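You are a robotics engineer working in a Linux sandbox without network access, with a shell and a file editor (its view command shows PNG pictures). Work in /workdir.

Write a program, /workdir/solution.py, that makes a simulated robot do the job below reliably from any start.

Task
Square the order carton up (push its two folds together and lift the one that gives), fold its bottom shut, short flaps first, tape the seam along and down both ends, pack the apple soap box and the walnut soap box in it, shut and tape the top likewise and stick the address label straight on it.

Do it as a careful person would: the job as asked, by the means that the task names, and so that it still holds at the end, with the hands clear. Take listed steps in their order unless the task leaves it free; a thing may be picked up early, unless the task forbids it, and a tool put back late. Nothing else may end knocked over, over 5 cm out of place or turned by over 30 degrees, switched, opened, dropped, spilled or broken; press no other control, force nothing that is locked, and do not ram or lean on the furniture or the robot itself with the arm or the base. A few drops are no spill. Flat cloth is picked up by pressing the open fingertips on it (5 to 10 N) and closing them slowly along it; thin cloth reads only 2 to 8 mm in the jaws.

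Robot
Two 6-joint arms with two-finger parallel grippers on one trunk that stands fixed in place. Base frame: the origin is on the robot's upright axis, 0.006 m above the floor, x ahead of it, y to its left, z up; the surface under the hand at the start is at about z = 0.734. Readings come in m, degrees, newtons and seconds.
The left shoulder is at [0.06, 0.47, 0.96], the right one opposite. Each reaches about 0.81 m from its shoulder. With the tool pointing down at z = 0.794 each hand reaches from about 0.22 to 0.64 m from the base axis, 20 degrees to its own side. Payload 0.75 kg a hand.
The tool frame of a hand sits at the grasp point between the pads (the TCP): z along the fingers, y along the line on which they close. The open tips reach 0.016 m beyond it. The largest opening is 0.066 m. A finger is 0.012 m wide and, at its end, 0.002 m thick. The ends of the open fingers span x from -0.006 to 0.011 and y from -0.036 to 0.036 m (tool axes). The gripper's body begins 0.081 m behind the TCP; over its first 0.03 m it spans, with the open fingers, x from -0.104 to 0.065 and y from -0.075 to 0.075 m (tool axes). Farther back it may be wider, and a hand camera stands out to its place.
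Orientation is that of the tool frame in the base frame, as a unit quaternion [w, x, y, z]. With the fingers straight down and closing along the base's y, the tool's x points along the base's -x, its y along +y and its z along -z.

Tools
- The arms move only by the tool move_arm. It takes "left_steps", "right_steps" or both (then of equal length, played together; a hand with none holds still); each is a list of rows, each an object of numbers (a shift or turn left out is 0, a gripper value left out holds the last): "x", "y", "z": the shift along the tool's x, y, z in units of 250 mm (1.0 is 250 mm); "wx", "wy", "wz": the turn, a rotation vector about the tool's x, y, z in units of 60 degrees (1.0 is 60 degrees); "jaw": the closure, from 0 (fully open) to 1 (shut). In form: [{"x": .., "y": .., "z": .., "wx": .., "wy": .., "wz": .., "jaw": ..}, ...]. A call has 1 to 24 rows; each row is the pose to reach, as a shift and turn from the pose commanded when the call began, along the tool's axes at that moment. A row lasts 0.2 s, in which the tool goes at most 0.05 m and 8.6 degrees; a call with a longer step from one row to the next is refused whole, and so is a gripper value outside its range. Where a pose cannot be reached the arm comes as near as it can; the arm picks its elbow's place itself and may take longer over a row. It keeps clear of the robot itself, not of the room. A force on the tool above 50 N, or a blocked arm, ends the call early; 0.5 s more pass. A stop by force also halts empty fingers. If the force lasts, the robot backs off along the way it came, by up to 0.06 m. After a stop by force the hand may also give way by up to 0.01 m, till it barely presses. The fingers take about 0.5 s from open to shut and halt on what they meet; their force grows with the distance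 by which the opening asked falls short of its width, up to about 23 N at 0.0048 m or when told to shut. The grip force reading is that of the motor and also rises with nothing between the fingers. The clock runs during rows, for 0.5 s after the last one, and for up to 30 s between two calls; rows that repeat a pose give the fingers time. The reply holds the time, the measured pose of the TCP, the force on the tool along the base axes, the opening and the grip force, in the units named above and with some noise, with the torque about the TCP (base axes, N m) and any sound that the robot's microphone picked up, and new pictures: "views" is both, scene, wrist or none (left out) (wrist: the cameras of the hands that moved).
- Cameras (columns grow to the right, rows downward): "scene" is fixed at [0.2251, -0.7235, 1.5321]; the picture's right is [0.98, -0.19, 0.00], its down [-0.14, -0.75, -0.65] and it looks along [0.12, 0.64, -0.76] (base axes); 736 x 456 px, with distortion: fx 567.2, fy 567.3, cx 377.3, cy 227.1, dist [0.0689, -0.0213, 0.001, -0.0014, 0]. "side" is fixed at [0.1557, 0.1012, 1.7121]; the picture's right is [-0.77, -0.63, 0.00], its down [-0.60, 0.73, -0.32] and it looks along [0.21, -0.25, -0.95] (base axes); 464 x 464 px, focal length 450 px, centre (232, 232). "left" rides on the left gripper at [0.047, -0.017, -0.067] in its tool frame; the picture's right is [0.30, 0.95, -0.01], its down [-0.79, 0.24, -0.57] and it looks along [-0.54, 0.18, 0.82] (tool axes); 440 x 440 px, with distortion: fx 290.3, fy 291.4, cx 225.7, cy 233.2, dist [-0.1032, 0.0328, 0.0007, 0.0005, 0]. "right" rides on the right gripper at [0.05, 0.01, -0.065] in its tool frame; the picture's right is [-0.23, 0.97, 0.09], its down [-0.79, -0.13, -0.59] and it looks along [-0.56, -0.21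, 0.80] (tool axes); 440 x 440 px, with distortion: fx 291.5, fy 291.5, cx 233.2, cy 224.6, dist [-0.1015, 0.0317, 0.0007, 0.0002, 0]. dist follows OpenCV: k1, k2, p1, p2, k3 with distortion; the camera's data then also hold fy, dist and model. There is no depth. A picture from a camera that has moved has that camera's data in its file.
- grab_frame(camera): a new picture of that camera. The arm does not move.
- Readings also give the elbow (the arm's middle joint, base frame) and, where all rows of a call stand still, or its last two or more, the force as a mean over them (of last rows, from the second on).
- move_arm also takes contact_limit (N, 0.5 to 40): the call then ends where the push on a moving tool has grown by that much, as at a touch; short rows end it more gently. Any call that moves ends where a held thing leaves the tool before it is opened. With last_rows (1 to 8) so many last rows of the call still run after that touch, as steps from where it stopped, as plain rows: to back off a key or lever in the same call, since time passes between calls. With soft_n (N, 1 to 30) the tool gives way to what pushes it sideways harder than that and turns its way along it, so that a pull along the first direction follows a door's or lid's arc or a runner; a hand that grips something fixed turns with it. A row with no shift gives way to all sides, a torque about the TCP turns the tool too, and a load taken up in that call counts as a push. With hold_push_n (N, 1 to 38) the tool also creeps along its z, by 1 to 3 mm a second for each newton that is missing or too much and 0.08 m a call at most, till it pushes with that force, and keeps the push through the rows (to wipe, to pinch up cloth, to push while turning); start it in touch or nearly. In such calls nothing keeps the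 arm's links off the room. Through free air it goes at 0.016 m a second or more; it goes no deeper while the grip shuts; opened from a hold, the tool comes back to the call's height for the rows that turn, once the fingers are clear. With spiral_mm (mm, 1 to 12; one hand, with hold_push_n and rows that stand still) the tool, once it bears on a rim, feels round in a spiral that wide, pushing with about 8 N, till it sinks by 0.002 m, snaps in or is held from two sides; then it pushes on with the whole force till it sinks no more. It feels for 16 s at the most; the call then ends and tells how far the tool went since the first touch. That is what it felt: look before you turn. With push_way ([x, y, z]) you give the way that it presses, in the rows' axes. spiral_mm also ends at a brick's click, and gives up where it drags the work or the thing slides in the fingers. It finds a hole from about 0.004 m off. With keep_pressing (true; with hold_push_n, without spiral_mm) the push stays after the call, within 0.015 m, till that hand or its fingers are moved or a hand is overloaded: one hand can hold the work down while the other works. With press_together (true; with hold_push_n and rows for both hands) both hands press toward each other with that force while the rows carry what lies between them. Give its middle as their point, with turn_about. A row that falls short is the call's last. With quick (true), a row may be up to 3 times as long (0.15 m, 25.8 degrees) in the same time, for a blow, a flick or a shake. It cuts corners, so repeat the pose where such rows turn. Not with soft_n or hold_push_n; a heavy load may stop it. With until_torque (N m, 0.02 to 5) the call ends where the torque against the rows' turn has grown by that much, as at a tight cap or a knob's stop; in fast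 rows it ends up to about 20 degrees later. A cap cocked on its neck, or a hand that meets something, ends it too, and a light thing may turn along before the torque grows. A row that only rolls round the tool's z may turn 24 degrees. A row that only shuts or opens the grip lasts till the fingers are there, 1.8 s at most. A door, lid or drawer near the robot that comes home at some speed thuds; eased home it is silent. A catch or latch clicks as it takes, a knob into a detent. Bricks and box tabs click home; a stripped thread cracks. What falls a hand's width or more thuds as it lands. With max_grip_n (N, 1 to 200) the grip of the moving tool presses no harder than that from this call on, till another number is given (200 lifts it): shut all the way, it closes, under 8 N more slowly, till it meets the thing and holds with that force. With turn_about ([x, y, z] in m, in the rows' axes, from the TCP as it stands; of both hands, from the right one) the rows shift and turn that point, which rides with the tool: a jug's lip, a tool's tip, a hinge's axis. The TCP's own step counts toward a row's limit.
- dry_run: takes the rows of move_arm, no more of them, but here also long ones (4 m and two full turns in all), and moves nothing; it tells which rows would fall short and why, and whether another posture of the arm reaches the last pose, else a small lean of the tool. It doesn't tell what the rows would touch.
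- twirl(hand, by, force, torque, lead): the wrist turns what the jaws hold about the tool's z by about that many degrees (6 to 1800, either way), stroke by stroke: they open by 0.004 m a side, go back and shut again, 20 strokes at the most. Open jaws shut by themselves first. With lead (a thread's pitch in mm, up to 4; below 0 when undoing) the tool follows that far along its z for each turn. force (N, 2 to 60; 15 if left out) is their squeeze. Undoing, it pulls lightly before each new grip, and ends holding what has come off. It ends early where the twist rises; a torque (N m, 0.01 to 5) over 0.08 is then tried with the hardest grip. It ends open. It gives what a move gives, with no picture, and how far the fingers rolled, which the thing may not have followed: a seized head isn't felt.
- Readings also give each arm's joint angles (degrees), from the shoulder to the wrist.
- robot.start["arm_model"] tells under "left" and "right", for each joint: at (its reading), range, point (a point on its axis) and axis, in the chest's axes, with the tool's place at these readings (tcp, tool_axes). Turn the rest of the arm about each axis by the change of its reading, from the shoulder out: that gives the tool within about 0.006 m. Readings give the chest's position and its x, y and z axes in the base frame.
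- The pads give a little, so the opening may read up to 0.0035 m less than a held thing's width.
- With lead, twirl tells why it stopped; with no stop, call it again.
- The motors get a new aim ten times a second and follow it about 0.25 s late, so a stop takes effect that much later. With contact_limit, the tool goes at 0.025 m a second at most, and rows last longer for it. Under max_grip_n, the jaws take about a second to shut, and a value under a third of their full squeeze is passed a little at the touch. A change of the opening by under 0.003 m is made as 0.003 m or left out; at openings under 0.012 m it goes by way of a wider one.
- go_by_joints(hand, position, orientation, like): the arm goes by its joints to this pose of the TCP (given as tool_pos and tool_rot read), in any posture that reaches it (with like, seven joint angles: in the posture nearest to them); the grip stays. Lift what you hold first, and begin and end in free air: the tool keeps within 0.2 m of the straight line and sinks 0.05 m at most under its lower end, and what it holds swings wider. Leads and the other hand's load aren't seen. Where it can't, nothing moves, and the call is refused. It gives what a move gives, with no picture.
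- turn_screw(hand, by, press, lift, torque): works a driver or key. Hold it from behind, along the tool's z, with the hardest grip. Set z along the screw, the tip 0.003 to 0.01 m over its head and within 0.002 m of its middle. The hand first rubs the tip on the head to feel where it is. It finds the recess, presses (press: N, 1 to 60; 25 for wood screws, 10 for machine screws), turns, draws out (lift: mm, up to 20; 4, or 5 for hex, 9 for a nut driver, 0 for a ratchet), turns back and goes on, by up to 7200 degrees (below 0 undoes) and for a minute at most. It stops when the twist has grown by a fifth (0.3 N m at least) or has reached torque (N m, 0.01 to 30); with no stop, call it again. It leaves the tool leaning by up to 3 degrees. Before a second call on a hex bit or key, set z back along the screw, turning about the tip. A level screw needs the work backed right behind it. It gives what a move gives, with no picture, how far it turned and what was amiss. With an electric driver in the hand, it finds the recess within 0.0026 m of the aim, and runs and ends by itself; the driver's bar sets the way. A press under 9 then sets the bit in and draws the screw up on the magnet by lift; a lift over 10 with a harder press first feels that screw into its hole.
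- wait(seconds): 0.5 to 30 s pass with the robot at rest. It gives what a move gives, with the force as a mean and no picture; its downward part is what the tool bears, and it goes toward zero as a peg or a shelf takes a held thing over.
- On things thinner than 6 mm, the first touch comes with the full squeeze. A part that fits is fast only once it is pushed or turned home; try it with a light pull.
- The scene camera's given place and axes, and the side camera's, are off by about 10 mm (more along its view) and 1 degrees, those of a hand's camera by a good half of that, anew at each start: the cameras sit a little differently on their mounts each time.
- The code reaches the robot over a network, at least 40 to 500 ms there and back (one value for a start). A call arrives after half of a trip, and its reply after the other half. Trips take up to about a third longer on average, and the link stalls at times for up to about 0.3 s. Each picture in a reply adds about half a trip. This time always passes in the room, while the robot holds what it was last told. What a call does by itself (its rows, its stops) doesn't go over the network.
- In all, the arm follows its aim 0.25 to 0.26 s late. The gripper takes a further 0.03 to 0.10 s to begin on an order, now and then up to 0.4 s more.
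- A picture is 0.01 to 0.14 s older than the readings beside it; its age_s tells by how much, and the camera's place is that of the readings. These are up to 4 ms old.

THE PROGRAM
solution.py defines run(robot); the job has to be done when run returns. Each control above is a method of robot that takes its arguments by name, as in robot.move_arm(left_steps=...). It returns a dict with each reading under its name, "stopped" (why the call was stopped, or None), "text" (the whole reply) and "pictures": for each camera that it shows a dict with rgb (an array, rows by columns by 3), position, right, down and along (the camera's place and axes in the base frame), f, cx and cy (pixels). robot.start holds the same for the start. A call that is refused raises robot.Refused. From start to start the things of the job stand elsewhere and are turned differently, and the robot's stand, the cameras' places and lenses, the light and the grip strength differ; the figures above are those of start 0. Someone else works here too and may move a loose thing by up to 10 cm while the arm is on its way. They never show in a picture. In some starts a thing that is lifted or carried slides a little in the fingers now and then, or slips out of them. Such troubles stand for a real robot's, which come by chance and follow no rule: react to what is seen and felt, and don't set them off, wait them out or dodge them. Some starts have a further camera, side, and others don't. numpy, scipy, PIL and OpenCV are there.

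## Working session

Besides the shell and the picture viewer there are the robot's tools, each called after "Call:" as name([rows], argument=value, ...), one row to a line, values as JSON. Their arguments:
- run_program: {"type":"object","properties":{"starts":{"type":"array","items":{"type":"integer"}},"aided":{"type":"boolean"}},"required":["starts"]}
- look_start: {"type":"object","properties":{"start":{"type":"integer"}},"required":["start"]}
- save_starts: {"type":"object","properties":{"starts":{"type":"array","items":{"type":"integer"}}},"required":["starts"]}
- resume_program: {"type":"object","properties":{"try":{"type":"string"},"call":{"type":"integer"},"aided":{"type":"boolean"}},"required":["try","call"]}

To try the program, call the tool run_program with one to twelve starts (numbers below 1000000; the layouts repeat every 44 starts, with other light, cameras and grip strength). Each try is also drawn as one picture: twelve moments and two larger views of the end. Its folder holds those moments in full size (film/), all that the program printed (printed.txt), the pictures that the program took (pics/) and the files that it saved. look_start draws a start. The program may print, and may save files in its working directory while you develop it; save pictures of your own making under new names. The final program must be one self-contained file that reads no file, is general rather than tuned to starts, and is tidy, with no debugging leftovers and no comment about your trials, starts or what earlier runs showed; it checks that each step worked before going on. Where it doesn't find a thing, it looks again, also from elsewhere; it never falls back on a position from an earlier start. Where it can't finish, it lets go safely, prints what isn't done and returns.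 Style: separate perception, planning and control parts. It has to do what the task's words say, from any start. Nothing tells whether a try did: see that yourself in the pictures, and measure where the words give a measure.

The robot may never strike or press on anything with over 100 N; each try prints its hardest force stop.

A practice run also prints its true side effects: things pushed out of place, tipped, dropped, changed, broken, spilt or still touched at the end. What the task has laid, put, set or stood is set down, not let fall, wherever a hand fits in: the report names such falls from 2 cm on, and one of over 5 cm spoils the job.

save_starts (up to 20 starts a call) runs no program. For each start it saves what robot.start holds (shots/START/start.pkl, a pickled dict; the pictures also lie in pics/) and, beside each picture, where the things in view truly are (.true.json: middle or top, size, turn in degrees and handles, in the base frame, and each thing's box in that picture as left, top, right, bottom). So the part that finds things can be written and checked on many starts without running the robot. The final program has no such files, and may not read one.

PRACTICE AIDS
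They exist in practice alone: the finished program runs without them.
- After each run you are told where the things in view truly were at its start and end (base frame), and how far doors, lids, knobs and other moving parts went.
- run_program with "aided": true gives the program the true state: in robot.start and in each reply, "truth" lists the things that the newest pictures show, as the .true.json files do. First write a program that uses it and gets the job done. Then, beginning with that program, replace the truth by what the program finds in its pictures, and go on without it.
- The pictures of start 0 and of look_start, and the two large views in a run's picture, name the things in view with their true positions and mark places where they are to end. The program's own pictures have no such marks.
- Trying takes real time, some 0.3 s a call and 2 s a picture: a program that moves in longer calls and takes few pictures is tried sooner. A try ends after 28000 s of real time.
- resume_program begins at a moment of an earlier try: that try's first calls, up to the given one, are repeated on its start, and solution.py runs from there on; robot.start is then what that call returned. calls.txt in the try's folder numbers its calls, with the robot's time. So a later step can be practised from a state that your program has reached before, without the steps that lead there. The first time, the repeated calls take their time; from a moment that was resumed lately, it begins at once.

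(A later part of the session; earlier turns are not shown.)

```bash
cd /workdir && wc -l src/*.py && cat build.sh && ls dev
```

```text
   177 src/10_geometry.py
   104 src/20_robot.py
   225 src/30_vision.py
   190 src/40_things.py
   227 src/50_perception.py
   226 src/60_planning.py
   154 src/65_skills.py
   238 src/66_skills2.py
   178 src/70_control.py
   162 src/80_job.py
   241 src/85_steps.py
    12 src/90_run.py
  2134 total
#!/bin/bash
# build.sh final | build.sh [LAST step count] [RESUME ck path] [experiment file]
cd /workdir
if [ "$1" = final ]; then cat src/*.py | grep -v '#D$' > solution.py; else
cat src/*.py dev/harness.py dev/why.py > solution.py
echo "LAST = ${1:-99}; RESUME = '/workdir/${2}'" >> solution.py
[ -n "$3" ] && cat "$3" >> solution.py
[ -n "$2" ] && python -c "
import pickle,sys
exec(open('/workdir/solution.py').read()); n,k,j=pickle.load(open(RESUME,'rb')); print('resume at call',n,'step',k,'clock',j.arms.reading['clock'])"
fi
python -m py_compile solution.py && wc -l solution.py
base0.py
base1.py
cal0.py
cal1.py
cal2.py
cal3.pkl
cal3.py
cal4.py
cal5.pkl
cal7.pkl
calls.py
col.py
d.sh
e.sh
exp_core.py
find1.py
g.sh
harness.py
kfit.py
lag.py
layouts.pkl
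layouts.py
lib.py
m.sh
mock.py
mock0.py
mock_more.py
mockbot.py
mockck.py
mont.py
p.sh
rect.py
s.py
s.sh
sub.py
t1.py
t2.py
th0.py
th1.py
top.py
u.py
v.py
why.py
```

```bash
cd /workdir && cat src/85_steps.py src/90_run.py
```

```text
class Job(Worker):
    """The steps of the job. Each looks, plans, acts and checks what came of it."""

    nudged = np.zeros(3)  # how far the tape gun has been pushed aside
    gun_home = held = None  # where it lay, and how it sits in the hand

    def steps(self):
        return [("find the things", self.survey),
                ("make room", self.make_room),
                ("square the carton up", self.square),
                ("stand it bottom up", self.stand_up),
                ("fold the bottom's short flaps", partial(self.fold, SHORT)),
                ("shut and tape the bottom", self.shut),
                ("turn the carton over", self.turn_over),
                ("pack the apple soap box", partial(self.pack, "apple", -1)),
                ("pack the walnut soap box", partial(self.pack, "walnut", 1)),
                ("fold the top's short flaps", partial(self.fold, SHORT)),
                ("shut and tape the top", self.shut)]

    def move_soap(self, name, goals):
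        motion = self.reach(f"move the {name} soap", name, moving_soap, hand=HANDS, side=(1, -1), lean=(0, 20, 40), tilt=(0, 10),
                            goal=goals, height=(0.025, 0.045, 0.09))
        hand, = motion.hands
        self.arms.play(motion, 0)
        D("grip", self.arms.grip(hand, 10))  #D
        self.arms.play(motion, 1)
        ST(hand)  #D
        self.arms.release(hand)
        self.arms.play(motion, 2)
        self.things[name] = motion.choice["goal"]
        self.track(name, hand)
        self.park(hand)

    def nudge_gun(self, zones):
        gun, right = self.things["gun"], self.things["carton"].yaw
        ways = [far * heading(right + turn) for far in np.arange(0.02, 0.15, 0.02) for turn in (0, -30, 30)]
        ways = [way for way in ways if room_from(gun.moved(way), zones) > 0.02 and self.planner.on_table(gun.place + way) > 0.05]
        self.park("left")
        motion = self.reach("push the tape gun aside", "gun", nudging, lean=(20, 10), roll=(1, -1), way=ways)
        self.arms.play(motion)
        gun = self.things["gun"]
        self.things["gun"] = gun.moved(motion.choice["way"])
        self.nudged = self.nudged + self.track("gun", "right").place - gun.place

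    def clear_away(self, motions):
        """Put the loose things aside that are in the way of these motions."""
        zones = [self.planner.swept(motion) for motion in motions]
        if room_from(self.things["gun"], zones) < 0.008:
            self.nudge_gun(zones)
        for name in sorted(Soap.tints, key=lambda name: -self.things[name].y):
            if room_from(self.things[name], zones) < 0.02:
                self.park(*HANDS)
                spots = np.array(list(product(np.arange(0.26, 0.62, 0.04), np.arange(0.0, 0.44, 0.04))))
                near = [spots[np.linalg.norm(spots - Arm(hand).shoulder[:2], axis=1) < 0.56] for hand in HANDS]
                self.move_soap(name, [place for spots in near for place in free_places(self.planner, name, zones, spots)])

    def make_room(self):
        for _ in range(4):
            goal, motions = squaring_plan(self.planner, self.things["carton"])
            D("goal", goal.place, [m.cost for m in motions])  #D
            self.clear_away(motions)
            if len(motions) == 1:
                return
            motion = self.reach("slide the carton", "carton", sliding, goal=[goal], **SLIDING_CHOICES)
            self.arms.play(motion)
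            self.track("carton", *motion.hands, x=goal.x, y=goal.y, yaw=goal.yaw)

    def square(self):
        raised = 0.0
        for _ in range(7):
            carton = self.things["carton"]
            if carton.corner > 66:
                return
            flat = carton.corner < 14
            choices = dict(SQUARING_CHOICES, until=[60], raised=[raised]) if flat else SQUARING_CHOICES
            motion = self.reach("square the carton up", "carton", squaring, **choices)
            self.arms.play(motion, 0)
            self.arms.true_up(["right"], 0.0008)
            ST()  #D
            self.arms.play(motion, 1)
            ST(); self.look(*HANDS); TR()  #D
            wider = self.arms.spread()
            D("wider", wider)  #D
            if flat and abs(wider) > 0.013:
                raised += 0.002 * np.sign(wider)
                self.arms.play(motion, 1, 0, back=True)
                self.track("carton", *HANDS)
                continue
            self.arms.play(motion, 2)
            self.arms.wait(2 if flat else 6)
            ST(); self.look(*HANDS); TR()  #D
            self.arms.play(motion, 3)
            self.track("carton", *HANDS, corner=28 if flat else 78)
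            TR(); CK("sq%d" % _)  #D
        raise Trouble("the carton doesn't stay open")

    def move_carton(self, station, after, way):
        goal = station.find(self.planner, self.things["carton"], after, way)
        motion = self.reach("move the carton", "carton", goal=[goal], **way)
        for phase in range(4):
            self.arms.play(motion, phase)
            D("  spread", self.arms.spread())  #D
            if self.arms.spread() < -0.02:
                raise Trouble("the carton is not between the hands")
        self.arms.play(motion, 4)
        self.things["carton"] = goal
        self.track("carton", *HANDS)

    def bring(self, station):
        for _ in range(4):
            carton = self.things["carton"]
            if station.cost(self.planner, carton) < np.inf:
                return
            self.move_carton(station, carton, PUSHING)
        raise Trouble("the carton doesn't get to where it is needed")

    def stand_up(self):
        carton = self.things["carton"]
        if isinstance(carton, LyingCarton):
            self.move_carton(FOLDING_STATION, Carton(0, 0, 0, carton.table), dict(LIFTING, turn=[90]))

    def turn_over(self):
        if not self.things["carton"].below:
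            self.bring(FLIPPING_STATION)
            self.move_carton(PACKING_STATION, flipped(self.things["carton"]), dict(LIFTING, turn=(180, -180)))

    def fold(self, flaps):
        station, rest, enough = (FOLDING_STATION, 90, 81) if flaps == SHORT else (SHUTTING_STATION, 54, 42)
        for _ in range(4):
            if self.things["carton"].flaps[list(flaps)].min() > enough:
                return
            self.bring(station)
            motion = self.reach("fold the flaps", "carton", **FOLDING[flaps])
            self.arms.play(motion, 0)
            self.arms.true_up(HANDS)
            self.arms.play(motion, 1)
            self.arms.wait(4)
            ST(); self.look(); TR()  #D
            self.arms.play(motion, 2)
            self.things["carton"] = self.things["carton"].folded(flaps, rest)
            self.things["carton"] = with_flaps_found(self.track("carton", *HANDS), flaps, self.views)
            D("flaps", self.things["carton"].flaps); TR()  #D
        raise Trouble("the flaps don't stay folded")

    def take_gun(self):
        motion = self.reach("take the tape gun", "gun", taking_gun, held=[HeldGun(lean) for lean in (42, 35, 28, 20)])
        self.arms.play(motion, 0)
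        self.arms.true_up(["right"])
        if not 0.016 < self.arms.grip("right") < 0.028:
            raise Trouble("the tape gun's handle is not between the fingers")
        self.gun_home, self.held = self.things.pop("gun"), motion.choice["held"]
        self.arms.carry("right", self.held.solids(), 3.5)
        self.arms.play(motion, 1)

    def measure_gun(self):
        """The left hand looks how the tape gun sits in the right one."""
        held, ahead = self.held.changed(tool=self.arms.pose("right")), seam_of(self.things["carton"])[1]
        for _ in range(3):
            views = [self.look_at("left", apply(held.T, Gun.roll), (0.27, 0.34), 0.15, unit(-ahead - 0.6 * held.T[:3, 2] - 0.7 * UP))] + self.look()
            found = max((refine(other, views, (9, 6, 4, 2, 1.3, 1), y=0.005) for other in turned(held.moved((0, 0), 14), 21, 7)),
                        key=lambda other: evidence(other, views))
            D("held", found.x, found.y, found.yaw, [np.round(agreement(found, [v]), 2) for v in views], resemblance(found, views)); DRAW("held", views, found)  #D
            if "red tape gun" in PX.fresh: D("  true middle", (apply(inverse(found.T), PX.truth["red tape gun"]["centre"]) * 1e3 - 29 * UP).round())  #D
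            if convincing(found, views):
                self.held = found.changed(tool=np.eye(4))
                self.arms.load["right"] = self.held.solids()
                return
        raise Trouble("the tape gun doesn't sit right in the hand")

    def stroke(self, *without):
        strokes = alternatives(carton=[self.things["carton"]], held=[self.held], **TAPING)
        return self.planner.choose("tape the seam", strokes, ["carton", *without], margin=0)

    def put_gun_back(self):
        homes = [self.gun_home.moved(-part * self.nudged).changed(cost=-5 * part) for part in (1, 0.5, 0)]
        motion = self.planner.choose("put the tape gun back", alternatives(laying_gun, gun=homes, held=[HeldGun(lean) for lean in (42, 35, 28, 20)]))
        self.approach(motion)
        self.arms.true_up(["right"])
        self.arms.play(motion, 0)
        self.arms.release("right", 0.05)
        self.arms.play(motion, 1)
        self.things["gun"] = motion.choice["gun"]
        self.nudged = self.nudged + self.track("gun", "right").place - self.gun_home.place

    def tape(self):
        """With the gun at the far end, the left hand shuts the flaps; it makes way when the tape holds them."""
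        self.approach(self.stroke())
        self.arms.true_up(["right"])
        self.measure_gun()
        astride = self.reach("hold the flaps down", "carton", **HOLDING_ASTRIDE)
        self.arms.play(astride, 0)
        self.things["carton"] = self.things["carton"].folded()
        carton = self.track("carton", "left")
        stroke = self.stroke("left")
        beside = self.planner.keeping_clear(self.planner.swept(stroke, work=False))
        aside = beside.choose("hold the carton", alternatives(carton=[carton], **HOLDING_ASIDE), ["carton", "right"], margin=0)
        self.arms.start(stroke)
        self.arms.play(stroke, 0, 1)
        self.look("left"); TR()  #D
        self.arms.play(astride, 1)
        self.approach(aside)
        self.arms.true_up(["left"])
        self.arms.play(aside, 0)
        self.arms.play(stroke, 2, 3, 4)
        self.arms.play(aside, 1)

    def shut(self):
        self.fold(LONG)
        self.bring(TAPING_STATION)
        self.park("left")
        CK("long%d" % STEP[0])  #D
        self.take_gun()
        self.tape()
        self.park("left")
        self.put_gun_back()
        self.park("right")
        self.track("carton", taped=True)

    def pack(self, name, slot):
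        self.bring(PACKING_STATION)
        self.park("right")
        motion = self.reach(f"take the {name} soap box", name, taking_soap, hand=["left"], end=(0, 180))
        self.arms.play(motion, 0)
        self.arms.true_up(["left"])
        if not 0.046 < self.arms.grip("left", 12) < 0.059:
            raise Trouble(f"the {name} soap box is not between the fingers")
        self.arms.carry("left", PACKING_LOAD, 1.0)
        soap = self.things.pop(name)
        self.arms.play(motion, 1)
        self.look("left")  #D
        motion = self.reach("reach into the carton", "carton", without=[], hand=["left"], slot=[slot], **PACKING)
        self.arms.play(motion, 0)
        ST("left"); self.look("left"); TR()  #D
        there = PACKING_LOAD.at(self.arms.pose("left")).T[0]
        self.arms.release("left")
        self.arms.play(motion, 1)
        views = self.look("left")  #D
        soap = soap.changed(x=there[0, 3], y=there[1, 3], yaw=azimuth(there[:3, 0]), table=soap.table + 2 * CARD)  #D
        CMP(name, follow(soap, views[-1:], False), views)  #D


def run(robot):
    job = Job(robot)
    for k, (words, step) in enumerate(job.steps()):
        try:
            step()
        except (Trouble, robot.Refused) as trouble:
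            job.let_go()
            print(f"Gave up ({trouble}). Not done:", "; ".join(words for words, _ in job.steps()[k:]))
            return
    print("The carton is packed, taped and labelled.")
```

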